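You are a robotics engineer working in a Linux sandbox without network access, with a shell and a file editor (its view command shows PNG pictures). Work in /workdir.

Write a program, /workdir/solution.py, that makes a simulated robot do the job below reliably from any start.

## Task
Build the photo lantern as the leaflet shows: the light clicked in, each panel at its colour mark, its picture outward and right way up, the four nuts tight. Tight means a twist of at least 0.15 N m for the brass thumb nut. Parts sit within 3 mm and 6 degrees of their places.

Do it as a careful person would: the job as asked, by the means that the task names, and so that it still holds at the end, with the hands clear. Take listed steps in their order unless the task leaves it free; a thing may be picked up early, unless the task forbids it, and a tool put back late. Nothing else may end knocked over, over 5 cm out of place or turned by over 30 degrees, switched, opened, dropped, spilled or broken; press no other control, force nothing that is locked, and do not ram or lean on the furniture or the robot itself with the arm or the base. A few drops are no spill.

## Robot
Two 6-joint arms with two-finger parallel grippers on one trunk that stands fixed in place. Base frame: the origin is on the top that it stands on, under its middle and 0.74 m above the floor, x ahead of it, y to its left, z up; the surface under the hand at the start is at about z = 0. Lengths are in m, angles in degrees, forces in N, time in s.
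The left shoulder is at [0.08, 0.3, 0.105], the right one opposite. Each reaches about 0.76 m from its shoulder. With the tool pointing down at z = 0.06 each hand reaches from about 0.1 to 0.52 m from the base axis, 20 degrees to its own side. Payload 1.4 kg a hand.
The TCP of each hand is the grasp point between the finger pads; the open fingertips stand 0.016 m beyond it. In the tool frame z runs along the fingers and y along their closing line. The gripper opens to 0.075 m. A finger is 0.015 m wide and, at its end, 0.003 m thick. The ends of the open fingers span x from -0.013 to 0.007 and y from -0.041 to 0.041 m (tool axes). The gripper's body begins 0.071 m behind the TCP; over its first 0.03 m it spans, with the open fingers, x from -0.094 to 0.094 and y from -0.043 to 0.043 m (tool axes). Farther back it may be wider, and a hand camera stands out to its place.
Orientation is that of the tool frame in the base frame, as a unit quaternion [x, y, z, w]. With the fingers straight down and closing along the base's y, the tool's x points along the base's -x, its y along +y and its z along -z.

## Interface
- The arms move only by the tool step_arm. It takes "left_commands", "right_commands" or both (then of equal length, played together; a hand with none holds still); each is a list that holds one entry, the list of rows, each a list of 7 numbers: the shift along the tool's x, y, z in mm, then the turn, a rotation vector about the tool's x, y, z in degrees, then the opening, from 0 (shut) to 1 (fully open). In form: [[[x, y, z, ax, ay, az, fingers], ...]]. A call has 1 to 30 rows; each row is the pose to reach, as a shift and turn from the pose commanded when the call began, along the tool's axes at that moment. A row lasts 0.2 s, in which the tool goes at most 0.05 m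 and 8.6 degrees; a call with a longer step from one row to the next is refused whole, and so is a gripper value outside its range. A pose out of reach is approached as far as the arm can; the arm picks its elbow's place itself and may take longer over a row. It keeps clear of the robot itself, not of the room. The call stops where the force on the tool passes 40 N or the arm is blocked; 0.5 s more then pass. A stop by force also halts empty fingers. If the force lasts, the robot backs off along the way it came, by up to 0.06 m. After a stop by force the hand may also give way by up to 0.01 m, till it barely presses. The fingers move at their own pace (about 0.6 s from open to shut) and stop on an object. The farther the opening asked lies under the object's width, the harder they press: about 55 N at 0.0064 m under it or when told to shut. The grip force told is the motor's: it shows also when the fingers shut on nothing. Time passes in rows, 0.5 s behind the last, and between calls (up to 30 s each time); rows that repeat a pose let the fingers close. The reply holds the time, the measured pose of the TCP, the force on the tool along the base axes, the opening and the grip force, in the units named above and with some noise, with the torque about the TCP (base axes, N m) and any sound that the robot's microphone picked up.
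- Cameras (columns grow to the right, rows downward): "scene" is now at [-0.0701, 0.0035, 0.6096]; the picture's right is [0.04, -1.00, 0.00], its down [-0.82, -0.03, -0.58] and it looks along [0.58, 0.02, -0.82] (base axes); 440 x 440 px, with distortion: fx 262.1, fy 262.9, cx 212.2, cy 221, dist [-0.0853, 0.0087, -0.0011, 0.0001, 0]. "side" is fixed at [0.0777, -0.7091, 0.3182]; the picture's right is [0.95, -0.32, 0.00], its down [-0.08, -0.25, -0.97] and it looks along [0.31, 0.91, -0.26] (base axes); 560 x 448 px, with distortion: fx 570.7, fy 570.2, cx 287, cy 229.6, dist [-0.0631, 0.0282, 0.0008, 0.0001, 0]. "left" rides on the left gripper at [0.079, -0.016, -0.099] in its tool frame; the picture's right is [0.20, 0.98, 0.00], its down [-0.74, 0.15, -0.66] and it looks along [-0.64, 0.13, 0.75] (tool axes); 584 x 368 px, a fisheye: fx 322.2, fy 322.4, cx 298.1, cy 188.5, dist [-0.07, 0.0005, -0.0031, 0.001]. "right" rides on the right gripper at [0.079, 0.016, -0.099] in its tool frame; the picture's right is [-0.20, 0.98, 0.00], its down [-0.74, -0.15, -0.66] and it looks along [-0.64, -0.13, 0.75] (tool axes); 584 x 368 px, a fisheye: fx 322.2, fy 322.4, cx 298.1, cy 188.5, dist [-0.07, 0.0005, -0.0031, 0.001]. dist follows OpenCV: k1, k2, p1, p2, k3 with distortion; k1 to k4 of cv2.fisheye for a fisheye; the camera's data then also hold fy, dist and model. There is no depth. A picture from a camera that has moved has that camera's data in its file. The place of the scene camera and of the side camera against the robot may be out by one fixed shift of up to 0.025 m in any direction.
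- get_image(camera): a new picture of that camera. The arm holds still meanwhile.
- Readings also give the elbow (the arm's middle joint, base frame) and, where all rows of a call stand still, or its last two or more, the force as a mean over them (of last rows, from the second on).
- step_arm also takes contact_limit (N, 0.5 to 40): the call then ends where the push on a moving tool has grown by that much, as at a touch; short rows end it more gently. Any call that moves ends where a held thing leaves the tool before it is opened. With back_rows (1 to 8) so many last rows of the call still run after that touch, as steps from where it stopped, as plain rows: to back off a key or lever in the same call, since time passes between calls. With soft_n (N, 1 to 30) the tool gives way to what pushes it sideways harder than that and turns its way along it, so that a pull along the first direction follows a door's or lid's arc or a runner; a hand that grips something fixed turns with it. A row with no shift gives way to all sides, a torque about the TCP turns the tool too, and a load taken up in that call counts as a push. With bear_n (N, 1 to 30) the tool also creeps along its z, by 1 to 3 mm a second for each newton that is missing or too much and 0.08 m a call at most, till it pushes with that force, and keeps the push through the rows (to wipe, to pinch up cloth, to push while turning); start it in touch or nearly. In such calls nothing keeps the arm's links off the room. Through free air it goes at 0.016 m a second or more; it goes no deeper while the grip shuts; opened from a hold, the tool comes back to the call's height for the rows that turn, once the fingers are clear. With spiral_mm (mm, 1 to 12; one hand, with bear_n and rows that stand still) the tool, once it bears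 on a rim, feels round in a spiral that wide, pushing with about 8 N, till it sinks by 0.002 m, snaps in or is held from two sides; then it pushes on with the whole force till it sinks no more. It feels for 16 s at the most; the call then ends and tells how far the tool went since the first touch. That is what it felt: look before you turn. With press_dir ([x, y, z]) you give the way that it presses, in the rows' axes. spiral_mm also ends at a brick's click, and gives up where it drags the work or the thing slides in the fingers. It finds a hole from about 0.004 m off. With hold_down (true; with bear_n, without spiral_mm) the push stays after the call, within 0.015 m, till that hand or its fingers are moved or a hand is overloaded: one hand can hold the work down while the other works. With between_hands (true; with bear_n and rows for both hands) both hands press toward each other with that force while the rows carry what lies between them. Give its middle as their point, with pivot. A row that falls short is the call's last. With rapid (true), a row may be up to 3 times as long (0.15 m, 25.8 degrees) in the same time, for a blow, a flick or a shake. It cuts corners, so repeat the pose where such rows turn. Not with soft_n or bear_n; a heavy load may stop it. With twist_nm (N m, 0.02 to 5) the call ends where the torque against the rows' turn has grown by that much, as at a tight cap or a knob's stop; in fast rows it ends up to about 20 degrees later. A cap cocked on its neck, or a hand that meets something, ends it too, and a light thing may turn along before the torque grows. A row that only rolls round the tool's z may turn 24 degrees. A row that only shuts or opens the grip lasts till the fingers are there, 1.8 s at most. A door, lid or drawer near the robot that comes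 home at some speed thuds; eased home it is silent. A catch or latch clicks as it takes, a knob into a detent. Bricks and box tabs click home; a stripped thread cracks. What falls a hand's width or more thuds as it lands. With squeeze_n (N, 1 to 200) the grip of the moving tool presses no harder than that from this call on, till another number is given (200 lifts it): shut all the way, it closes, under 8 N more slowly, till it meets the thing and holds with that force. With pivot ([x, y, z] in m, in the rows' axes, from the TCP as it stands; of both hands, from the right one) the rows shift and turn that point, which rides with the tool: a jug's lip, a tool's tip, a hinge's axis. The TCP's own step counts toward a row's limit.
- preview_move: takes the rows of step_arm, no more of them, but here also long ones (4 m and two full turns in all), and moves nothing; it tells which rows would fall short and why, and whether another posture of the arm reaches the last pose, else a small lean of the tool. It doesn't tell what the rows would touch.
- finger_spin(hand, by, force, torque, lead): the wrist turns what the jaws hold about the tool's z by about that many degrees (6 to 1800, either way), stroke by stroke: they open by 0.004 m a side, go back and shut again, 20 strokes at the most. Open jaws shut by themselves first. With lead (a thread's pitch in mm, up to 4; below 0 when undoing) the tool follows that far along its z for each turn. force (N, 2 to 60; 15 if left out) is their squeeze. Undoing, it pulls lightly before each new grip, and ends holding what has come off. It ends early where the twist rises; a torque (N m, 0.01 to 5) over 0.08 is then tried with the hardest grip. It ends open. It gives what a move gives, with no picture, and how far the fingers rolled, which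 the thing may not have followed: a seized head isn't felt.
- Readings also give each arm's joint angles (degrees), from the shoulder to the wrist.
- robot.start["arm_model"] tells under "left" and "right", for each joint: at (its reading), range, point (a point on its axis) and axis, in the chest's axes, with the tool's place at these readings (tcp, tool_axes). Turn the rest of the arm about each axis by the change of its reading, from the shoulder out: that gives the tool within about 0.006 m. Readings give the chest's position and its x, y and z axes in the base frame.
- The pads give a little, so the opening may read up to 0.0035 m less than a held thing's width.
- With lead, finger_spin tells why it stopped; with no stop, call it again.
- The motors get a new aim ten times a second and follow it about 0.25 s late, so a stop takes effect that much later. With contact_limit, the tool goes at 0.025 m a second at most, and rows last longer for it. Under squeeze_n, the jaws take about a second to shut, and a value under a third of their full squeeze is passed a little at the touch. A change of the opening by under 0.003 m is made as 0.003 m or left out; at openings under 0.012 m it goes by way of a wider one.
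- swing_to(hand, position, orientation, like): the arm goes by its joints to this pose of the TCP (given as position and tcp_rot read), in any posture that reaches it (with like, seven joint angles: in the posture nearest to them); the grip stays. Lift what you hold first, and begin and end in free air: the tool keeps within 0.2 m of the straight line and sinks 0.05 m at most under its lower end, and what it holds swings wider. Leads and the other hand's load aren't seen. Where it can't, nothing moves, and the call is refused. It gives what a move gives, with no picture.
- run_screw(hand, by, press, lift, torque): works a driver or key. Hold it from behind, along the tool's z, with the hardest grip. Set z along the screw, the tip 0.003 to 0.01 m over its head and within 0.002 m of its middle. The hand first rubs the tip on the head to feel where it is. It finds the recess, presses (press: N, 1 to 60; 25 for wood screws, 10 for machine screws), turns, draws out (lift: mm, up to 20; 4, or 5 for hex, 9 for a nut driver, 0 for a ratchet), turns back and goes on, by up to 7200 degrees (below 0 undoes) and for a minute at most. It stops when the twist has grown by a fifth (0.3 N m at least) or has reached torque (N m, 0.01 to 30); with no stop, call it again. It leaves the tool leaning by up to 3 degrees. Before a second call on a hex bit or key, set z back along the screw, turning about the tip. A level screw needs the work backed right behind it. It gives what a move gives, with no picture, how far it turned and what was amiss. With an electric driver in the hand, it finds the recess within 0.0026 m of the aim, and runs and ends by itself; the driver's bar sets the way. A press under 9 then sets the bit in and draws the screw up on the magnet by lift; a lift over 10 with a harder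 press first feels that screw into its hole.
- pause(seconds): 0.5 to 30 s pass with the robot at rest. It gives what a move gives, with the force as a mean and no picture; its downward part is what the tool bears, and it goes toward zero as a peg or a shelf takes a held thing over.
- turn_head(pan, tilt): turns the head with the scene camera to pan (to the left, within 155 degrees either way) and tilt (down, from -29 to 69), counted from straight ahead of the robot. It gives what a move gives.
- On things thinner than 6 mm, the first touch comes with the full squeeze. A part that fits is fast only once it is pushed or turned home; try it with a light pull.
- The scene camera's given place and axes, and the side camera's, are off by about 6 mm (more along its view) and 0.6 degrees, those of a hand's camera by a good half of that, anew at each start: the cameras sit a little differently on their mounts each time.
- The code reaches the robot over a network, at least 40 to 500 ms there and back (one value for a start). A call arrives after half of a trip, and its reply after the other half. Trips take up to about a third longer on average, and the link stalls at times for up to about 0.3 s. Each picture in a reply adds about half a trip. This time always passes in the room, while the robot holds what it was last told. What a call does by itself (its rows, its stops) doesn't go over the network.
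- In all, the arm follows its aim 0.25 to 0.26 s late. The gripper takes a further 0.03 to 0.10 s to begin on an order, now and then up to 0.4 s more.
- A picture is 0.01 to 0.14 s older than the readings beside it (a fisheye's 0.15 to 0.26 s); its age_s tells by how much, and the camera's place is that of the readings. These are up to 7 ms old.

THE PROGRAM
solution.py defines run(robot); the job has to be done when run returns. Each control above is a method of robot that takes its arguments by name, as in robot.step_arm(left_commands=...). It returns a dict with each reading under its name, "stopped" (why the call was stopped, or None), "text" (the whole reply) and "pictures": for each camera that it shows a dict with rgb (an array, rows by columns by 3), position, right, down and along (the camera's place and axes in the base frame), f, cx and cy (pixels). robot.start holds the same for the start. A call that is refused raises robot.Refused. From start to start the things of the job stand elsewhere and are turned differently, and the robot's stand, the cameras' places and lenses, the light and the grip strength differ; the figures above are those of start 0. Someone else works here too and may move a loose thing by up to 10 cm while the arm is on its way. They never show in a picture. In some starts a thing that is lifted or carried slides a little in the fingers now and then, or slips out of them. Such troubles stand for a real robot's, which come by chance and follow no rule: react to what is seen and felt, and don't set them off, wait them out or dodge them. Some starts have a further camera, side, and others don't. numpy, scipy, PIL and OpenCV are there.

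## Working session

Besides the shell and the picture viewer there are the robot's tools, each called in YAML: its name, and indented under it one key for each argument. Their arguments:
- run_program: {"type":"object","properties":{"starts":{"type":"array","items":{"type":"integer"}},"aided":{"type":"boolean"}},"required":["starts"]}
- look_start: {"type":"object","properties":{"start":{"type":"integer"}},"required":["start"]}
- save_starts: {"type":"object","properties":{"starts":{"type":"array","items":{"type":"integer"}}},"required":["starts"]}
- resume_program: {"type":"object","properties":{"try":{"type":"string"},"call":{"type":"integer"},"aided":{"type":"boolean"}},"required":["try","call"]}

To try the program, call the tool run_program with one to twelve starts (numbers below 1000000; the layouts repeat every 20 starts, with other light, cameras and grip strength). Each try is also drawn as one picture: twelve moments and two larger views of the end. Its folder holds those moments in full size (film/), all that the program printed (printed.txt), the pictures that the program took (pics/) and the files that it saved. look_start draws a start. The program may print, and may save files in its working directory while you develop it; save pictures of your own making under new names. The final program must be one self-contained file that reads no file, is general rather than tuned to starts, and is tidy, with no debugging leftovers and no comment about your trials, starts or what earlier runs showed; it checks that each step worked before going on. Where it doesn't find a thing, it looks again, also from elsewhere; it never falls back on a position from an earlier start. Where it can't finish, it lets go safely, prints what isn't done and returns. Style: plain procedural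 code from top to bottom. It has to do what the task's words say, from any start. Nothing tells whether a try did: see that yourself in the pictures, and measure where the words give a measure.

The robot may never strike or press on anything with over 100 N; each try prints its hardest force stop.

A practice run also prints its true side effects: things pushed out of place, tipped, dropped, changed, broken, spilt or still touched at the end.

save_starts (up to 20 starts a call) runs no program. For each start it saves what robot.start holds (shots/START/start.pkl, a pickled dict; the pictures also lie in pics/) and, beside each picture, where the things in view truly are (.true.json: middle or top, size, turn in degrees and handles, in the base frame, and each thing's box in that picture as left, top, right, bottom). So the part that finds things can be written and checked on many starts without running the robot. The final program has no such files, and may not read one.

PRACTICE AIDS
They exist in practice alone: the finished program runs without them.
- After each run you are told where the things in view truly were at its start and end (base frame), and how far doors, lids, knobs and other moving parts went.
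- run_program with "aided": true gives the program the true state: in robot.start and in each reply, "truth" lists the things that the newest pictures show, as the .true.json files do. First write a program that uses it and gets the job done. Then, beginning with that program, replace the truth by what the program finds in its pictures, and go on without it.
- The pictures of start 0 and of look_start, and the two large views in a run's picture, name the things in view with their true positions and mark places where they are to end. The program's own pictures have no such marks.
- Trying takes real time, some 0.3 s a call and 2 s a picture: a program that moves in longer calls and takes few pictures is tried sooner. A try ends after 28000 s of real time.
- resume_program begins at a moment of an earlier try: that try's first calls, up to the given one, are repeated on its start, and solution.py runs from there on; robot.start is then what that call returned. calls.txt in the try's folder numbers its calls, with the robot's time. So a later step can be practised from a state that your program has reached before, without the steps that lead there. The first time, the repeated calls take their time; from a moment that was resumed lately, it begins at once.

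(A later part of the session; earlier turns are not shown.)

run_program:
  starts: [200,201,202,203,205,206,207,208,209,212,215,218]
  aided: false

```text
start 200: the program ran to its end; ended at 1805 s after 913 calls; force stops 0; side effects: none; picture: runs/029_start200/film.png
truly, at the start (base frame, m): lantern post middle [0.457, 0.18, 0.056], turned -90.0 degrees; red lantern panel middle [0.425, -0.23, 0.054], turned -90.0 degrees; lantern post middle [0.395, 0.18, 0.056], turned -90.0 degrees; yellow lantern panel middle [0.359, -0.122, 0.054], turned -90.0 degrees; lantern post middle [0.457, 0.25, 0.056], turned -90.0 degrees; green lantern panel middle [0.359, -0.23, 0.054], turned -90.0 degrees; lantern post middle [0.395, 0.25, 0.056], turned -90.0 degrees; blue lantern panel middle [0.425, -0.122, 0.054], turned -90.0 degrees; lantern roof middle [0.274, 0.211, 0.028], turned -46.0 degrees; lantern puck light middle [0.469, 0.067, 0.023], turned -5.0 degrees; brass thumb nut middle [0.205, -0.065, 0.011], turned 93.0 degrees; brass thumb nut middle [0.226, -0.124, 0.019], turned -26.0 degrees; brass thumb nut middle [0.286, -0.185, 0.019], turned 178.0 degrees; brass thumb nut middle [0.267, -0.254, 0.019], turned -90.0 degrees; lantern base middle [0.333, 0.03, 0.068], turned -90.0 degrees; lantern kit board middle [0.355, 0.03, 0.013], turned -90.0 degrees
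truly, at the end (base frame, m): lantern post middle [0.288, 0.076, 0.067], turned -90.0 degrees; red lantern panel middle [0.289, 0.031, 0.069], turned -90.0 degrees; lantern post middle [0.378, 0.075, 0.067], turned -90.0 degrees; yellow lantern panel middle [0.333, -0.014, 0.069], turned 0.0 degrees; lantern post middle [0.288, -0.015, 0.067], turned 180.0 degrees; green lantern panel middle [0.378, 0.031, 0.069], turned 90.0 degrees; lantern post middle [0.378, -0.015, 0.067], turned 180.0 degrees; blue lantern panel middle [0.334, 0.076, 0.069], turned 180.0 degrees; lantern roof middle [0.333, 0.03, 0.131], turned -90.0 degrees; lantern puck light middle [0.333, 0.03, 0.038], turned -75.0 degrees; brass thumb nut middle [0.288, -0.015, 0.126], turned -61.0 degrees; brass thumb nut middle [0.288, 0.075, 0.126], turned -29.0 degrees; brass thumb nut middle [0.378, 0.075, 0.126], turned 147.0 degrees; brass thumb nut middle [0.378, -0.015, 0.126], turned -130.0 degrees; lantern base middle [0.333, 0.03, 0.068], turned -90.0 degrees; orange club t-shirt middle [0.315, -0.584, 0.033], its own corners (two of the hem, then the upper outer ends) [[0.249, -0.587, 0.002], [0.306, -0.589, 0.001], [0.343, -0.683, 0.001], [0.258, -0.506, 0.006]], the middle of its top edge [0.397, -0.59, 0.002], 20% lying open
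The lantern is built.

start 201: the program ran to its end; ended at 1987 s after 890 calls; force stops 0; side effects: none; picture: runs/029_start201/film.png
truly, at the start (base frame, m): lantern post middle [0.407, 0.18, 0.056], turned -90.0 degrees; red lantern panel middle [0.375, -0.23, 0.054], turned -90.0 degrees; lantern post middle [0.345, 0.18, 0.056], turned -90.0 degrees; yellow lantern panel middle [0.309, -0.122, 0.054], turned -90.0 degrees; lantern post middle [0.407, 0.25, 0.056], turned -90.0 degrees; green lantern panel middle [0.309, -0.23, 0.054], turned -90.0 degrees; lantern post middle [0.345, 0.25, 0.056], turned -90.0 degrees; blue lantern panel middle [0.375, -0.122, 0.054], turned -90.0 degrees; lantern roof middle [0.239, 0.308, 0.028], turned -66.0 degrees; lantern puck light middle [0.393, -0.022, 0.023], turned -101.0 degrees; brass thumb nut middle [0.232, -0.075, 0.019], turned 100.0 degrees; brass thumb nut middle [0.209, -0.173, 0.019], turned 111.0 degrees; brass thumb nut middle [0.129, -0.197, 0.009], turned 71.0 degrees; brass thumb nut middle [0.217, -0.254, 0.019], turned -90.0 degrees; lantern base middle [0.283, 0.03, 0.068], turned -90.0 degrees; lantern kit board middle [0.305, 0.03, 0.013], turned -90.0 degrees
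truly, at the end (base frame, m): lantern post middle [0.238, 0.075, 0.067], turned -90.0 degrees; red lantern panel middle [0.238, 0.031, 0.069], turned -90.0 degrees; lantern post middle [0.328, 0.075, 0.067], turned -90.0 degrees; yellow lantern panel middle [0.283, -0.015, 0.069], turned -1.0 degrees; lantern post middle [0.238, -0.015, 0.067], turned 180.0 degrees; green lantern panel middle [0.328, 0.031, 0.069], turned 90.0 degrees; lantern post middle [0.328, -0.016, 0.067], turned -180.0 degrees; blue lantern panel middle [0.284, 0.076, 0.069], turned 180.0 degrees; lantern roof middle [0.283, 0.029, 0.131], turned 180.0 degrees; lantern puck light middle [0.283, 0.03, 0.038], turned -77.0 degrees; brass thumb nut middle [0.328, 0.075, 0.126], turned 55.0 degrees; brass thumb nut middle [0.328, -0.015, 0.126], turned 56.0 degrees; brass thumb nut middle [0.238, -0.015, 0.126], turned -4.0 degrees; brass thumb nut middle [0.238, 0.075, 0.126], turned -17.0 degrees; lantern base middle [0.283, 0.03, 0.068], turned -90.0 degrees; orange club t-shirt middle [0.265, -0.584, 0.033], its own corners (two of the hem, then the upper outer ends) [[0.199, -0.587, 0.002], [0.256, -0.589, 0.001], [0.293, -0.683, 0.001], [0.208, -0.506, 0.006]], the middle of its top edge [0.347, -0.59, 0.002], 20% lying open
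The lantern is built.

start 202: the program ran to its end; ended at 1750 s after 879 calls; force stops 0; side effects: none; picture: runs/029_start202/film.png
truly, at the start (base frame, m): lantern post middle [0.457, 0.23, 0.056], turned -90.0 degrees; red lantern panel middle [0.425, -0.18, 0.054], turned -90.0 degrees; lantern post middle [0.395, 0.23, 0.056], turned -90.0 degrees; yellow lantern panel middle [0.359, -0.072, 0.054], turned -90.0 degrees; lantern post middle [0.457, 0.3, 0.056], turned -90.0 degrees; green lantern panel middle [0.359, -0.18, 0.054], turned -90.0 degrees; lantern post middle [0.395, 0.3, 0.056], turned -90.0 degrees; blue lantern panel middle [0.425, -0.072, 0.054], turned -90.0 degrees; lantern roof middle [0.251, 0.352, 0.028], turned 65.0 degrees; lantern puck light middle [0.436, 0.077, 0.023], turned -170.0 degrees; brass thumb nut middle [0.272, -0.008, 0.019], turned -105.0 degrees; brass thumb nut middle [0.228, -0.11, 0.019], turned 38.0 degrees; brass thumb nut middle [0.178, -0.151, 0.009], turned -3.0 degrees; brass thumb nut middle [0.267, -0.204, 0.019], turned -90.0 degrees; lantern base middle [0.333, 0.08, 0.068], turned -90.0 degrees; lantern kit board middle [0.355, 0.08, 0.013], turned -90.0 degrees
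truly, at the end (base frame, m): lantern post middle [0.287, 0.125, 0.067], turned -90.0 degrees; red lantern panel middle [0.287, 0.08, 0.069], turned -90.0 degrees; lantern post middle [0.378, 0.125, 0.067], turned -90.0 degrees; yellow lantern panel middle [0.332, 0.035, 0.069], turned -1.0 degrees; lantern post middle [0.287, 0.035, 0.067], turned 179.0 degrees; green lantern panel middle [0.377, 0.079, 0.069], turned 90.0 degrees; lantern post middle [0.377, 0.035, 0.067], turned -90.0 degrees; blue lantern panel middle [0.332, 0.125, 0.069], turned 179.0 degrees; lantern roof middle [0.333, 0.08, 0.131], turned 0.0 degrees; lantern puck light middle [0.333, 0.08, 0.038], turned 161.0 degrees; brass thumb nut middle [0.377, 0.034, 0.126], turned -156.0 degrees; brass thumb nut middle [0.288, 0.125, 0.126], turned 13.0 degrees; brass thumb nut middle [0.287, 0.035, 0.126], turned -71.0 degrees; brass thumb nut middle [0.378, 0.124, 0.126], turned -70.0 degrees; lantern base middle [0.333, 0.08, 0.068], turned -90.0 degrees; orange club t-shirt middle [0.315, -0.534, 0.033], its own corners (two of the hem, then the upper outer ends) [[0.249, -0.537, 0.002], [0.306, -0.539, 0.001], [0.343, -0.633, 0.001], [0.258, -0.456, 0.006]], the middle of its top edge [0.397, -0.54, 0.002], 20% lying open
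The lantern is built.

start 203: the program ran to its end; ended at 1804 s after 943 calls; force stops 0; side effects: none; picture: runs/029_start203/film.png
truly, at the start (base frame, m): lantern post middle [0.407, 0.18, 0.056], turned -90.0 degrees; red lantern panel middle [0.375, -0.23, 0.054], turned -90.0 degrees; lantern post middle [0.345, 0.18, 0.056], turned -90.0 degrees; yellow lantern panel middle [0.309, -0.122, 0.054], turned -90.0 degrees; lantern post middle [0.407, 0.25, 0.056], turned -90.0 degrees; green lantern panel middle [0.309, -0.23, 0.054], turned -90.0 degrees; lantern post middle [0.345, 0.25, 0.056], turned -90.0 degrees; blue lantern panel middle [0.375, -0.122, 0.054], turned -90.0 degrees; lantern roof middle [0.207, 0.263, 0.028], turned -124.0 degrees; lantern puck light middle [0.41, 0.069, 0.023], turned -14.0 degrees; brass thumb nut middle [0.144, -0.063, 0.009], turned 151.0 degrees; brass thumb nut middle [0.236, -0.096, 0.019], turned -47.0 degrees; brass thumb nut middle [0.157, -0.208, 0.009], turned -19.0 degrees; brass thumb nut middle [0.217, -0.254, 0.019], turned -90.0 degrees; photo lantern leaflet middle [0.564, -0.048, 0.133], turned -91.0 degrees; lantern base middle [0.283, 0.03, 0.068], turned -90.0 degrees
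truly, at the end (base frame, m): lantern post middle [0.238, 0.076, 0.067], turned 180.0 degrees; red lantern panel middle [0.238, 0.031, 0.069], turned -90.0 degrees; lantern post middle [0.329, 0.075, 0.067], turned -90.0 degrees; yellow lantern panel middle [0.282, -0.015, 0.069], turned 0.0 degrees; lantern post middle [0.237, -0.015, 0.067], turned 180.0 degrees; green lantern panel middle [0.328, 0.029, 0.069], turned 90.0 degrees; lantern post middle [0.328, -0.015, 0.067], turned 179.0 degrees; blue lantern panel middle [0.283, 0.076, 0.069], turned 179.0 degrees; lantern roof middle [0.283, 0.031, 0.131], turned 180.0 degrees; lantern puck light middle [0.283, 0.03, 0.038], turned -80.0 degrees; brass thumb nut middle [0.238, 0.075, 0.126], turned 113.0 degrees; brass thumb nut middle [0.328, 0.075, 0.126], turned -57.0 degrees; brass thumb nut middle [0.238, -0.015, 0.126], turned -43.0 degrees; brass thumb nut middle [0.328, -0.015, 0.126], turned -50.0 degrees; lantern base middle [0.283, 0.03, 0.068], turned -90.0 degrees; orange club t-shirt middle [0.265, -0.584, 0.033], its own corners (two of the hem, then the upper outer ends) [[0.199, -0.587, 0.002], [0.256, -0.589, 0.001], [0.293, -0.683, 0.001], [0.208, -0.506, 0.006]], the middle of its top edge [0.347, -0.59, 0.002], 20% lying open
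The lantern is built.

start 205: the program ran to its end; ended at 1786 s after 946 calls; force stops 0; side effects: none; picture: runs/029_start205/film.png
truly, at the start (base frame, m): lantern post middle [0.407, 0.18, 0.056], turned -90.0 degrees; red lantern panel middle [0.375, -0.23, 0.054], turned -90.0 degrees; lantern post middle [0.345, 0.18, 0.056], turned -90.0 degrees; yellow lantern panel middle [0.309, -0.122, 0.054], turned -90.0 degrees; lantern post middle [0.407, 0.25, 0.056], turned -90.0 degrees; green lantern panel middle [0.309, -0.23, 0.054], turned -90.0 degrees; lantern post middle [0.345, 0.25, 0.056], turned -90.0 degrees; blue lantern panel middle [0.375, -0.122, 0.054], turned -90.0 degrees; lantern roof middle [0.196, 0.325, 0.028], turned 110.0 degrees; lantern puck light middle [0.421, -0.014, 0.023], turned 124.0 degrees; brass thumb nut middle [0.217, -0.092, 0.019], turned -90.0 degrees; brass thumb nut middle [0.138, -0.119, 0.009], turned 81.0 degrees; brass thumb nut middle [0.155, -0.178, 0.011], turned -99.0 degrees; brass thumb nut middle [0.232, -0.251, 0.019], turned 46.0 degrees; lantern base middle [0.283, 0.03, 0.068], turned -90.0 degrees; lantern kit board middle [0.305, 0.03, 0.013], turned -90.0 degrees
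truly, at the end (base frame, m): lantern post middle [0.237, 0.076, 0.067], turned 180.0 degrees; red lantern panel middle [0.237, 0.03, 0.069], turned -90.0 degrees; lantern post middle [0.328, 0.076, 0.067], turned -180.0 degrees; yellow lantern panel middle [0.282, -0.015, 0.069], turned 0.0 degrees; lantern post middle [0.237, -0.015, 0.067], turned 180.0 degrees; green lantern panel middle [0.327, 0.031, 0.069], turned 90.0 degrees; lantern post middle [0.327, -0.015, 0.067], turned 180.0 degrees; blue lantern panel middle [0.282, 0.076, 0.069], turned -180.0 degrees; lantern roof middle [0.282, 0.03, 0.131], turned 0.0 degrees; lantern puck light middle [0.283, 0.03, 0.038], turned 82.0 degrees; brass thumb nut middle [0.328, 0.075, 0.126], turned -148.0 degrees; brass thumb nut middle [0.238, 0.076, 0.126], turned 99.0 degrees; brass thumb nut middle [0.154, -0.193, 0.01], turned -152.0 degrees; brass thumb nut middle [0.328, -0.015, 0.126], turned 85.0 degrees; orange club t-shirt middle [0.265, -0.584, 0.033], its own corners (two of the hem, then the upper outer ends) [[0.199, -0.587, 0.002], [0.256, -0.589, 0.001], [0.293, -0.683, 0.001], [0.208, -0.506, 0.006]], the middle of its top edge [0.347, -0.59, 0.002], 20% lying open; lantern base middle [0.283, 0.03, 0.068], turned -90.0 degrees
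Stopped: no way was found to hold the nut 3. Not done: nut 4.

start 206: the program ran to its end; ended at 1823 s after 1033 calls; force stops 0; side effects: none; picture: runs/029_start206/film.png
truly, at the start (base frame, m): lantern post middle [0.457, 0.13, 0.056], turned -90.0 degrees; red lantern panel middle [0.425, -0.28, 0.054], turned -90.0 degrees; lantern post middle [0.395, 0.13, 0.056], turned -90.0 degrees; yellow lantern panel middle [0.359, -0.172, 0.054], turned -90.0 degrees; lantern post middle [0.457, 0.2, 0.056], turned -90.0 degrees; green lantern panel middle [0.359, -0.28, 0.054], turned -90.0 degrees; lantern post middle [0.395, 0.2, 0.056], turned -90.0 degrees; blue lantern panel middle [0.425, -0.172, 0.054], turned -90.0 degrees; lantern roof middle [0.265, 0.25, 0.028], turned 100.0 degrees; lantern puck light middle [0.461, -0.085, 0.023], turned 128.0 degrees; brass thumb nut middle [0.172, -0.154, 0.009], turned 88.0 degrees; brass thumb nut middle [0.267, -0.196, 0.019], turned -90.0 degrees; brass thumb nut middle [0.267, -0.25, 0.019], turned -90.0 degrees; brass thumb nut middle [0.247, -0.357, 0.011], turned -8.0 degrees; lantern kit board middle [0.355, -0.02, 0.013], turned -90.0 degrees; lantern base middle [0.333, -0.02, 0.068], turned -90.0 degrees
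truly, at the end (base frame, m): lantern post middle [0.288, 0.026, 0.067], turned 179.0 degrees; red lantern panel middle [0.287, -0.019, 0.069], turned -91.0 degrees; lantern post middle [0.378, 0.025, 0.067], turned -92.0 degrees; yellow lantern panel middle [0.332, -0.065, 0.069], turned -1.0 degrees; lantern post middle [0.287, -0.065, 0.067], turned 90.0 degrees; green lantern panel middle [0.377, -0.02, 0.069], turned 90.0 degrees; lantern post middle [0.378, -0.065, 0.067], turned -180.0 degrees; blue lantern panel middle [0.333, 0.026, 0.069], turned 179.0 degrees; lantern roof middle [0.334, -0.02, 0.131], turned 0.0 degrees; lantern puck light middle [0.333, -0.02, 0.038], turned 111.0 degrees; brass thumb nut middle [0.288, -0.065, 0.126], turned 93.0 degrees; brass thumb nut middle [0.378, -0.065, 0.126], turned -78.0 degrees; brass thumb nut middle [0.378, 0.025, 0.126], turned -134.0 degrees; brass thumb nut middle [0.288, 0.025, 0.126], turned 93.0 degrees; lantern base middle [0.333, -0.02, 0.068], turned -90.0 degrees; lantern kit board middle [0.355, -0.02, 0.013], turned -90.0 degrees
The lantern is built.

start 207: the program ran to its end; ended at 2196 s after 991 calls; force stops 0; side effects: none; picture: runs/029_start207/film.png
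truly, at the start (base frame, m): lantern post middle [0.457, 0.18, 0.056], turned -90.0 degrees; red lantern panel middle [0.425, -0.23, 0.054], turned -90.0 degrees; lantern post middle [0.395, 0.18, 0.056], turned -90.0 degrees; yellow lantern panel middle [0.359, -0.122, 0.054], turned -90.0 degrees; lantern post middle [0.457, 0.25, 0.056], turned -90.0 degrees; green lantern panel middle [0.359, -0.23, 0.054], turned -90.0 degrees; lantern post middle [0.395, 0.25, 0.056], turned -90.0 degrees; blue lantern panel middle [0.425, -0.122, 0.054], turned -90.0 degrees; lantern roof middle [0.288, 0.296, 0.028], turned -131.0 degrees; lantern puck light middle [0.452, -0.028, 0.023], turned 108.0 degrees; brass thumb nut middle [0.199, -0.07, 0.011], turned -83.0 degrees; brass thumb nut middle [0.241, -0.167, 0.019], turned 37.0 degrees; brass thumb nut middle [0.227, -0.212, 0.019], turned -168.0 degrees; brass thumb nut middle [0.284, -0.269, 0.019], turned -48.0 degrees; photo lantern leaflet middle [0.612, 0.103, 0.133], turned -88.0 degrees; lantern base middle [0.333, 0.03, 0.068], turned -90.0 degrees
truly, at the end (base frame, m): lantern post middle [0.289, 0.076, 0.067], turned -90.0 degrees; red lantern panel middle [0.288, 0.031, 0.069], turned -91.0 degrees; lantern post middle [0.378, 0.075, 0.067], turned -91.0 degrees; yellow lantern panel middle [0.332, -0.016, 0.069], turned -1.0 degrees; lantern post middle [0.288, -0.015, 0.067], turned 179.0 degrees; green lantern panel middle [0.378, 0.03, 0.069], turned 90.0 degrees; lantern post middle [0.377, -0.016, 0.067], turned -91.0 degrees; blue lantern panel middle [0.333, 0.075, 0.069], turned 179.0 degrees; lantern roof middle [0.334, 0.031, 0.131], turned 179.0 degrees; lantern puck light middle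 [0.333, 0.03, 0.038], turned 128.0 degrees; brass thumb nut middle [0.288, -0.015, 0.126], turned -96.0 degrees; brass thumb nut middle [0.378, 0.075, 0.126], turned 41.0 degrees; brass thumb nut middle [0.378, -0.015, 0.126], turned -139.0 degrees; brass thumb nut middle [0.288, 0.075, 0.126], turned -4.0 degrees; lantern base middle [0.333, 0.03, 0.068], turned -90.0 degrees; orange club t-shirt middle [0.315, -0.584, 0.033], its own corners (two of the hem, then the upper outer ends) [[0.249, -0.587, 0.002], [0.306, -0.589, 0.001], [0.343, -0.683, 0.001], [0.258, -0.506, 0.006]], the middle of its top edge [0.397, -0.59, 0.002], 20% lying open
The lantern is built.

start 208: the program ran to its end; ended at 1794 s after 1032 calls; force stops 0; side effects: none; picture: runs/029_start208/film.png
truly, at the start (base frame, m): lantern post middle [0.457, 0.23, 0.056], turned -90.0 degrees; red lantern panel middle [0.425, -0.18, 0.054], turned -90.0 degrees; lantern post middle [0.395, 0.23, 0.056], turned -90.0 degrees; yellow lantern panel middle [0.359, -0.072, 0.054], turned -90.0 degrees; lantern post middle [0.457, 0.3, 0.056], turned -90.0 degrees; green lantern panel middle [0.359, -0.18, 0.054], turned -90.0 degrees; lantern post middle [0.395, 0.3, 0.056], turned -90.0 degrees; blue lantern panel middle [0.425, -0.072, 0.054], turned -90.0 degrees; lantern roof middle [0.245, 0.322, 0.028], turned -153.0 degrees; lantern puck light middle [0.467, 0.037, 0.023], turned 25.0 degrees; brass thumb nut middle [0.204, -0.02, 0.011], turned -98.0 degrees; brass thumb nut middle [0.174, -0.085, 0.009], turned 48.0 degrees; brass thumb nut middle [0.204, -0.148, 0.011], turned -98.0 degrees; brass thumb nut middle [0.277, -0.192, 0.019], turned 149.0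 degrees; lantern base middle [0.333, 0.08, 0.068], turned -90.0 degrees; lantern kit board middle [0.355, 0.08, 0.013], turned -90.0 degrees
truly, at the end (base frame, m): lantern post middle [0.288, 0.126, 0.067], turned -90.0 degrees; red lantern panel middle [0.289, 0.081, 0.069], turned -90.0 degrees; lantern post middle [0.379, 0.125, 0.067], turned -91.0 degrees; yellow lantern panel middle [0.333, 0.035, 0.069], turned -1.0 degrees; lantern post middle [0.288, 0.036, 0.067], turned 179.0 degrees; green lantern panel middle [0.379, 0.08, 0.069], turned 90.0 degrees; lantern post middle [0.378, 0.035, 0.067], turned -91.0 degrees; blue lantern panel middle [0.334, 0.126, 0.069], turned 180.0 degrees; lantern roof middle [0.334, 0.08, 0.131], turned 90.0 degrees; brass thumb nut middle [0.378, 0.035, 0.126], turned 96.0 degrees; brass thumb nut middle [0.288, 0.035, 0.126], turned 7.0 degrees; brass thumb nut middle [0.288, 0.125, 0.126], turned 165.0 degrees; brass thumb nut middle [0.378, 0.125, 0.126], turned 150.0 degrees; lantern base middle [0.333, 0.08, 0.068], turned -90.0 degrees; orange club t-shirt middle [0.315, -0.534, 0.033], its own corners (two of the hem, then the upper outer ends) [[0.249, -0.537, 0.002], [0.306, -0.539, 0.001], [0.343, -0.633, 0.001], [0.258, -0.456, 0.006]], the middle of its top edge [0.397, -0.54, 0.002], 20% lying open; lantern kit board middle [0.355, 0.08, 0.013], turned -90.0 degrees
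The lantern is built.

start 209: the program ran to its end; ended at 2145 s after 935 calls; force stops 0; side effects: none; picture: runs/029_start209/film.png
truly, at the start (base frame, m): lantern post middle [0.457, 0.23, 0.056], turned -90.0 degrees; red lantern panel middle [0.425, -0.18, 0.054], turned -90.0 degrees; lantern post middle [0.395, 0.23, 0.056], turned -90.0 degrees; yellow lantern panel middle [0.359, -0.072, 0.054], turned -90.0 degrees; lantern post middle [0.457, 0.3, 0.056], turned -90.0 degrees; green lantern panel middle [0.359, -0.18, 0.054], turned -90.0 degrees; lantern post middle [0.395, 0.3, 0.056], turned -90.0 degrees; blue lantern panel middle [0.425, -0.072, 0.054], turned -90.0 degrees; lantern roof middle [0.26, 0.321, 0.028], turned 94.0 degrees; lantern puck light middle [0.468, 0.12, 0.023], turned -115.0 degrees; brass thumb nut middle [0.247, -0.049, 0.019], turned -25.0 degrees; brass thumb nut middle [0.267, -0.096, 0.019], turned -90.0 degrees; brass thumb nut middle [0.225, -0.141, 0.019], turned 82.0 degrees; brass thumb nut middle [0.178, -0.156, 0.009], turned 82.0 degrees; lantern base middle [0.333, 0.08, 0.068], turned -90.0 degrees; lantern kit board middle [0.355, 0.08, 0.013], turned -90.0 degrees
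truly, at the end (base frame, m): lantern post middle [0.288, 0.125, 0.067], turned -91.0 degrees; red lantern panel middle [0.288, 0.081, 0.069], turned -90.0 degrees; lantern post middle [0.378, 0.125, 0.067], turned 0.0 degrees; yellow lantern panel middle [0.333, 0.035, 0.069], turned 0.0 degrees; lantern post middle [0.288, 0.035, 0.067], turned 180.0 degrees; green lantern panel middle [0.378, 0.08, 0.069], turned 90.0 degrees; lantern post middle [0.378, 0.035, 0.067], turned -90.0 degrees; blue lantern panel middle [0.334, 0.125, 0.069], turned 180.0 degrees; lantern roof middle [0.333, 0.08, 0.131], turned 0.0 degrees; lantern puck light middle [0.333, 0.08, 0.038], turned 169.0 degrees; brass thumb nut middle [0.378, 0.035, 0.126], turned -49.0 degrees; brass thumb nut middle [0.378, 0.125, 0.126], turned -86.0 degrees; brass thumb nut middle [0.288, 0.125, 0.126], turned 91.0 degrees; brass thumb nut middle [0.288, 0.035, 0.126], turned 92.0 degrees; lantern base middle [0.333, 0.08, 0.068], turned -90.0 degrees; orange club t-shirt middle [0.315, -0.534, 0.033], its own corners (two of the hem, then the upper outer ends) [[0.249, -0.537, 0.002], [0.306, -0.539, 0.001], [0.343, -0.633, 0.001], [0.258, -0.456, 0.006]], the middle of its top edge [0.397, -0.54, 0.002], 20% lying open
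The lantern is built.

start 212: the program ran to its end; ended at 1548 s after 910 calls; force stops 0; side effects: none; picture: runs/029_start212/film.png
truly, at the start (base frame, m): lantern post middle [0.457, 0.23, 0.056], turned -90.0 degrees; red lantern panel middle [0.425, -0.18, 0.054], turned -90.0 degrees; lantern post middle [0.395, 0.23, 0.056], turned -90.0 degrees; yellow lantern panel middle [0.359, -0.072, 0.054], turned -90.0 degrees; lantern post middle [0.457, 0.3, 0.056], turned -90.0 degrees; green lantern panel middle [0.359, -0.18, 0.054], turned -90.0 degrees; lantern post middle [0.395, 0.3, 0.056], turned -90.0 degrees; blue lantern panel middle [0.425, -0.072, 0.054], turned -90.0 degrees; lantern roof middle [0.216, 0.312, 0.028], turned 169.0 degrees; lantern puck light middle [0.44, 0.118, 0.023], turned 107.0 degrees; brass thumb nut middle [0.207, -0.073, 0.009], turned -62.0 degrees; brass thumb nut middle [0.267, -0.096, 0.019], turned -90.0 degrees; brass thumb nut middle [0.234, -0.145, 0.019], turned 126.0 degrees; brass thumb nut middle [0.281, -0.173, 0.019], turned -167.0 degrees; lantern base middle [0.333, 0.08, 0.068], turned -90.0 degrees; lantern kit board middle [0.355, 0.08, 0.013], turned -90.0 degrees
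truly, at the end (base frame, m): lantern post middle [0.288, 0.125, 0.067], turned -90.0 degrees; red lantern panel middle [0.288, 0.081, 0.069], turned -90.0 degrees; lantern post middle [0.378, 0.125, 0.067], turned -90.0 degrees; yellow lantern panel middle [0.333, 0.035, 0.069], turned 0.0 degrees; lantern post middle [0.288, 0.035, 0.067], turned 180.0 degrees; green lantern panel middle [0.378, 0.081, 0.069], turned 90.0 degrees; lantern post middle [0.378, 0.035, 0.067], turned -90.0 degrees; blue lantern panel middle [0.334, 0.126, 0.069], turned 180.0 degrees; lantern roof middle [0.333, 0.08, 0.131], turned 180.0 degrees; lantern puck light middle [0.333, 0.08, 0.038], turned 71.0 degrees; brass thumb nut middle [0.288, 0.035, 0.126], turned -40.0 degrees; brass thumb nut middle [0.288, 0.125, 0.126], turned -90.0 degrees; brass thumb nut middle [0.378, 0.125, 0.126], turned 93.0 degrees; brass thumb nut middle [0.378, 0.035, 0.126], turned 178.0 degrees; orange club t-shirt middle [0.315, -0.534, 0.033], its own corners (two of the hem, then the upper outer ends) [[0.249, -0.537, 0.002], [0.306, -0.539, 0.001], [0.343, -0.633, 0.001], [0.258, -0.456, 0.006]], the middle of its top edge [0.397, -0.54, 0.002], 20% lying open; lantern base middle [0.333, 0.08, 0.068], turned -90.0 degrees
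The lantern is built.

start 215: the program ran to its end; ended at 1704 s after 946 calls; force stops 0; side effects: none; picture: runs/029_start215/film.png
truly, at the start (base frame, m): lantern post middle [0.457, 0.13, 0.056], turned -90.0 degrees; red lantern panel middle [0.425, -0.28, 0.054], turned -90.0 degrees; lantern post middle [0.395, 0.13, 0.056], turned -90.0 degrees; yellow lantern panel middle [0.359, -0.172, 0.054], turned -90.0 degrees; lantern post middle [0.457, 0.2, 0.056], turned -90.0 degrees; green lantern panel middle [0.359, -0.28, 0.054], turned -90.0 degrees; lantern post middle [0.395, 0.2, 0.056], turned -90.0 degrees; blue lantern panel middle [0.425, -0.172, 0.054], turned -90.0 degrees; lantern roof middle [0.224, 0.226, 0.028], turned -179.0 degrees; lantern puck light middle [0.468, 0.007, 0.023], turned 25.0 degrees; brass thumb nut middle [0.25, -0.114, 0.019], turned -70.0 degrees; brass thumb nut middle [0.221, -0.166, 0.019], turned -19.0 degrees; brass thumb nut middle [0.253, -0.26, 0.019], turned 31.0 degrees; brass thumb nut middle [0.242, -0.378, 0.009], turned 95.0 degrees; lantern kit board middle [0.355, -0.02, 0.013], turned -90.0 degrees; lantern base middle [0.333, -0.02, 0.068], turned -90.0 degrees
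truly, at the end (base frame, m): lantern post middle [0.289, 0.026, 0.067], turned 180.0 degrees; red lantern panel middle [0.288, -0.019, 0.069], turned -91.0 degrees; lantern post middle [0.379, 0.025, 0.067], turned -90.0 degrees; yellow lantern panel middle [0.332, -0.066, 0.069], turned -1.0 degrees; lantern post middle [0.288, -0.064, 0.067], turned 178.0 degrees; green lantern panel middle [0.378, -0.021, 0.069], turned 89.0 degrees; lantern post middle [0.378, -0.066, 0.067], turned 179.0 degrees; blue lantern panel middle [0.333, 0.025, 0.069], turned 179.0 degrees; lantern roof middle [0.334, -0.02, 0.131], turned 89.0 degrees; lantern puck light middle [0.333, -0.02, 0.038], turned -35.0 degrees; brass thumb nut middle [0.378, 0.025, 0.126], turned -90.0 degrees; brass thumb nut middle [0.288, -0.065, 0.126], turned -86.0 degrees; brass thumb nut middle [0.378, -0.065, 0.126], turned -16.0 degrees; brass thumb nut middle [0.288, 0.025, 0.126], turned -176.0 degrees; lantern base middle [0.333, -0.02, 0.068], turned -90.0 degrees; lantern kit board middle [0.355, -0.02, 0.013], turned -90.0 degrees
The lantern is built.

start 218: the program ran to its end; ended at 1871 s after 989 calls; force stops 0; side effects: none; picture: runs/029_start218/film.png
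truly, at the start (base frame, m): lantern post middle [0.457, 0.13, 0.056], turned -90.0 degrees; red lantern panel middle [0.425, -0.28, 0.054], turned -90.0 degrees; lantern post middle [0.395, 0.13, 0.056], turned -90.0 degrees; yellow lantern panel middle [0.359, -0.172, 0.054], turned -90.0 degrees; lantern post middle [0.457, 0.2, 0.056], turned -90.0 degrees; green lantern panel middle [0.359, -0.28, 0.054], turned -90.0 degrees; lantern post middle [0.395, 0.2, 0.056], turned -90.0 degrees; blue lantern panel middle [0.425, -0.172, 0.054], turned -90.0 degrees; lantern roof middle [0.276, 0.281, 0.028], turned -95.0 degrees; lantern puck light middle [0.45, -0.093, 0.023], turned 86.0 degrees; brass thumb nut middle [0.209, -0.116, 0.01], turned -134.0 degrees; brass thumb nut middle [0.204, -0.205, 0.009], turned -25.0 degrees; brass thumb nut middle [0.267, -0.25, 0.019], turned -90.0 degrees; brass thumb nut middle [0.267, -0.304, 0.019], turned -90.0 degrees; lantern kit board middle [0.355, -0.02, 0.013], turned -90.0 degrees; lantern base middle [0.333, -0.02, 0.068], turned -90.0 degrees
truly, at the end (base frame, m): lantern post middle [0.288, 0.025, 0.067], turned 180.0 degrees; red lantern panel middle [0.288, -0.019, 0.069], turned -90.0 degrees; lantern post middle [0.378, 0.025, 0.067], turned -90.0 degrees; yellow lantern panel middle [0.333, -0.066, 0.069], turned -1.0 degrees; lantern post middle [0.288, -0.065, 0.067], turned 179.0 degrees; green lantern panel middle [0.378, -0.02, 0.069], turned 89.0 degrees; lantern post middle [0.378, -0.066, 0.067], turned 180.0 degrees; blue lantern panel middle [0.334, 0.026, 0.069], turned 180.0 degrees; lantern roof middle [0.333, -0.02, 0.131], turned 180.0 degrees; lantern puck light middle [0.333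, -0.02, 0.038], turned 47.0 degrees; brass thumb nut middle [0.288, -0.065, 0.126], turned -131.0 degrees; brass thumb nut middle [0.288, 0.025, 0.126], turned 5.0 degrees; brass thumb nut middle [0.378, 0.025, 0.126], turned -128.0 degrees; brass thumb nut middle [0.378, -0.065, 0.126], turned -117.0 degrees; lantern base middle [0.333, -0.02, 0.068], turned -90.0 degrees; lantern kit board middle [0.355, -0.02, 0.013], turned -90.0 degrees
The lantern is built.
```

```bash
cd /workdir; ls runs/029_start205 | head; ls runs/029_start205/pics | wc -l; tail -130 runs/029_start205/calls.txt | cut -c1-150 | awk 'NR%1==0' | cut -c1-110 | tail -125; cat src/dbg.py
```

```text
calls.txt
film
film.png
pics
printed.txt
solution.py
512
822 1477.6 s preview_move
823 1479.8 s step_arm
824 1481.1 s preview_move
825 1482.3 s step_arm
826 1482.5 s get_image
827 1482.7 s get_image
828 1483.0 s get_image
829 1485.1 s step_arm
830 1486.3 s step_arm
831 1486.5 s get_image
832 1491.6 s step_arm
833 1497.8 s step_arm
834 1503.3 s step_arm
835 1509.0 s step_arm
836 1514.5 s step_arm
837 1520.6 s step_arm
838 1526.5 s step_arm
839 1532.0 s step_arm
840 1537.9 s step_arm
841 1543.5 s step_arm
842 1549.5 s step_arm
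843 1555.4 s step_arm
844 1561.1 s step_arm
845 1567.0 s step_arm
846 1572.7 s step_arm
847 1578.2 s step_arm
848 1578.3 s get_image
849 1580.2 s step_arm
850 1584.9 s step_arm
851 1586.4 s step_arm
852 1587.5 s step_arm
853 1588.6 s step_arm
854 1589.7 s step_arm
855 1590.7 s step_arm
856 1591.8 s step_arm
857 1593.1 s step_arm
858 1594.1 s step_arm
859 1595.2 s step_arm
860 1596.3 s step_arm
861 1597.3 s step_arm
862 1598.4 s step_arm
863 1599.5 s step_arm
864 1600.5 s step_arm
865 1601.6 s step_arm
866 1602.7 s step_arm
867 1603.7 s step_arm
868 1604.8 s step_arm
869 1605.9 s step_arm
870 1606.9 s step_arm
871 1608.0 s step_arm
872 1609.0 s step_arm
873 1610.3 s step_arm
874 1611.8 s step_arm
875 1613.5 s step_arm
876 1613.6 s get_image
877 1613.8 s get_image
878 1615.4 s preview_move
879 1622.1 s step_arm
880 1623.0 s step_arm
881 1623.4 s preview_move
882 1629.0 s step_arm
883 1629.2 s get_image
884 1631.8 s preview_move
885 1638.1 s step_arm
886 1638.2 s get_image
887 1640.3 s preview_move
888 1646.5 s step_arm
889 1646.7 s preview_move
890 1647.1 s preview_move
891 1653.8 s step_arm
892 1657.9 s step_arm
893 1658.8 s swing_to
894 1660.7 s preview_move
895 1664.4 s step_arm
896 1664.5 s get_image
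897 1664.8 s get_image
898 1665.9 s preview_move
899 1672.4 s step_arm
900 1672.6 s preview_move
901 1673.0 s preview_move
902 1673.3 s preview_move
903 1678.4 s step_arm
904 1678.6 s get_image
905 1680.1 s step_arm
906 1681.6 s step_arm
907 1683.1 s step_arm
908 1683.2 s get_image
909 1685.0 s step_arm
910 1686.7 s step_arm
911 1687.2 s preview_move
912 1689.4 s step_arm
913 1690.2 s swing_to
914 1690.6 s preview_move
915 1693.7 s step_arm
916 1694.0 s preview_move
917 1695.4 s step_arm
918 1695.7 s preview_move
919 1697.6 s step_arm
920 1697.9 s preview_move
921 1702.2 s step_arm
922 1702.3 s get_image
923 1704.4 s preview_move
924 1710.1 s step_arm
925 1710.2 s get_image
926 1712.7 s preview_move
927 1718.3 s step_arm
928 1718.5 s preview_move
929 1718.8 s preview_move
930 1735.7 s preview_move
931 1741.5 s step_arm
932 1741.7 s get_image
933 1743.2 s preview_move
934 1749.1 s step_arm
935 1749.3 s preview_move
936 1749.5 s preview_move
937 1766.3 s preview_move
938 1772.2 s step_arm
939 1772.4 s get_image
940 1775.2 s preview_move
941 1776.9 s step_arm
942 1777.0 s get_image
943 1779.4 s step_arm
944 1780.7 s step_arm
945 1781.3 s preview_move
946 1786.2 s step_arm
import pickle, os, time
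np.set_printoptions(suppress=True, linewidth=220, precision=2)
DBG = {"n": 0, "last": None, "truth": None, "time": 0}
def log(*a):
    with open(DBG.get("logfile", "log.txt"), "a") as f: print(f"[{DBG['n']+DBG.get('first',0)}]", *a, file=f)
def log_reply(hand, reply):
    extra = [l for l in reply["text"].split("\n") if l and not l.startswith(("time", "left_", "right_", "chest", "head", "left joints", "right joints"))]
    if extra: log("   TEXT", extra)
def log_pic(pic):
    pic["n"] = DBG["n"] + DBG.get("first", 0)
def log_sight(name, views, z, L, share, count, good):
    if not DBG.get("mute"): log("   sight", "".join(v[0]["hand"][0] for v in views), name, "ok" if good else "BAD", f"{share:.2f} {count} z2={z@z:.1f}", (L @ z)[:6].round(1))
    for view in views:
        if "hook" in DBG: DBG["hook"](view[0], name, view, z, good)
def truth(word):
    return [o for o in DBG["truth"] or link["robot"].start.get("truth", []) if word in o["name"]]
def nut_truth():
    return [(o['centre'][2], o.get('yaw'), o.get('tilt')) for o in truth('nut') if o['centre'][2] > .09] + [(o['centre'][:2], o['yaw']) for o in truth('lantern base')]
def log_stroke(hand, n):
    A, r = arms[hand], DBG["last"]
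    u = np.linalg.solve(jacobian(hand, A["q"], PAD), (0, 0, 0, 0, 0, 1.0)); lag = A["aim"] - A["sag"] - A["q"]
    log("   stroke", n, "tz", A["torque"][2], "work %.2f" % (lag * STIFFNESS @ u), "lag6 %.2f" % lag[5], "F", A["force"], r[hand + "_gripper_force"], "gap %.1f" % A["gap"], [o.get('yaw') for o in truth('nut') if o['centre'][2] > .09])
def after_tight(*a): pass
def dev_steps(steps): return steps
class Recorder:
    def __init__(s, robot):
        s.r = robot; s.start = robot.start; s.Refused = robot.Refused
        if "hook" not in DBG: pickle.dump(dict(robot.start), open("log.pkl", "wb"))
    def __getattr__(s, k):
        def call(**kw):
            r = getattr(s.r, k)(**kw); DBG["n"] += 1
            if "time" in r: DBG["last"] = r; DBG["time"] = r["time"]
            if r.get("truth"): DBG["truth"] = r["truth"]
            if "hook" not in DBG:
                with open("log.pkl", "ab") as f: pickle.dump((k, kw, r), f)
            return r
        return call
def checkpoint(tag):
    log("CHECKPOINT", tag, "t", DBG["time"], "cpu %.0f" % time.process_time(), time.strftime("%H:%M"))
    if "hook" in DBG: return
    pickle.dump(dict(faces=faces, loose=loose, arms=arms, belief=belief, things=things, link={k: v for k, v in link.items() if k not in ("robot", "reply")}, n=DBG["n"] + DBG.get("first", 0)), open(f"cp_{tag}.pkl", "wb"))
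def restore(robot, path):
    c = pickle.load(open(path, "rb")); arms.update(c["arms"]); belief.update(c["belief"]); things.update(c["things"]); link.update(c["link"]); loose[:] = c.get("loose", []); faces.update(c.get("faces", {})); link["robot"] = robot; DBG["first"] = c["n"]
main = run
def run(robot):
    rec = Recorder(robot); link["robot"] = rec
    try: main(rec); log("FINISHED", DBG["time"])
    except BaseException as e:
        import traceback; log(traceback.format_exc()); print("ENDED", repr(e)[:200])
```

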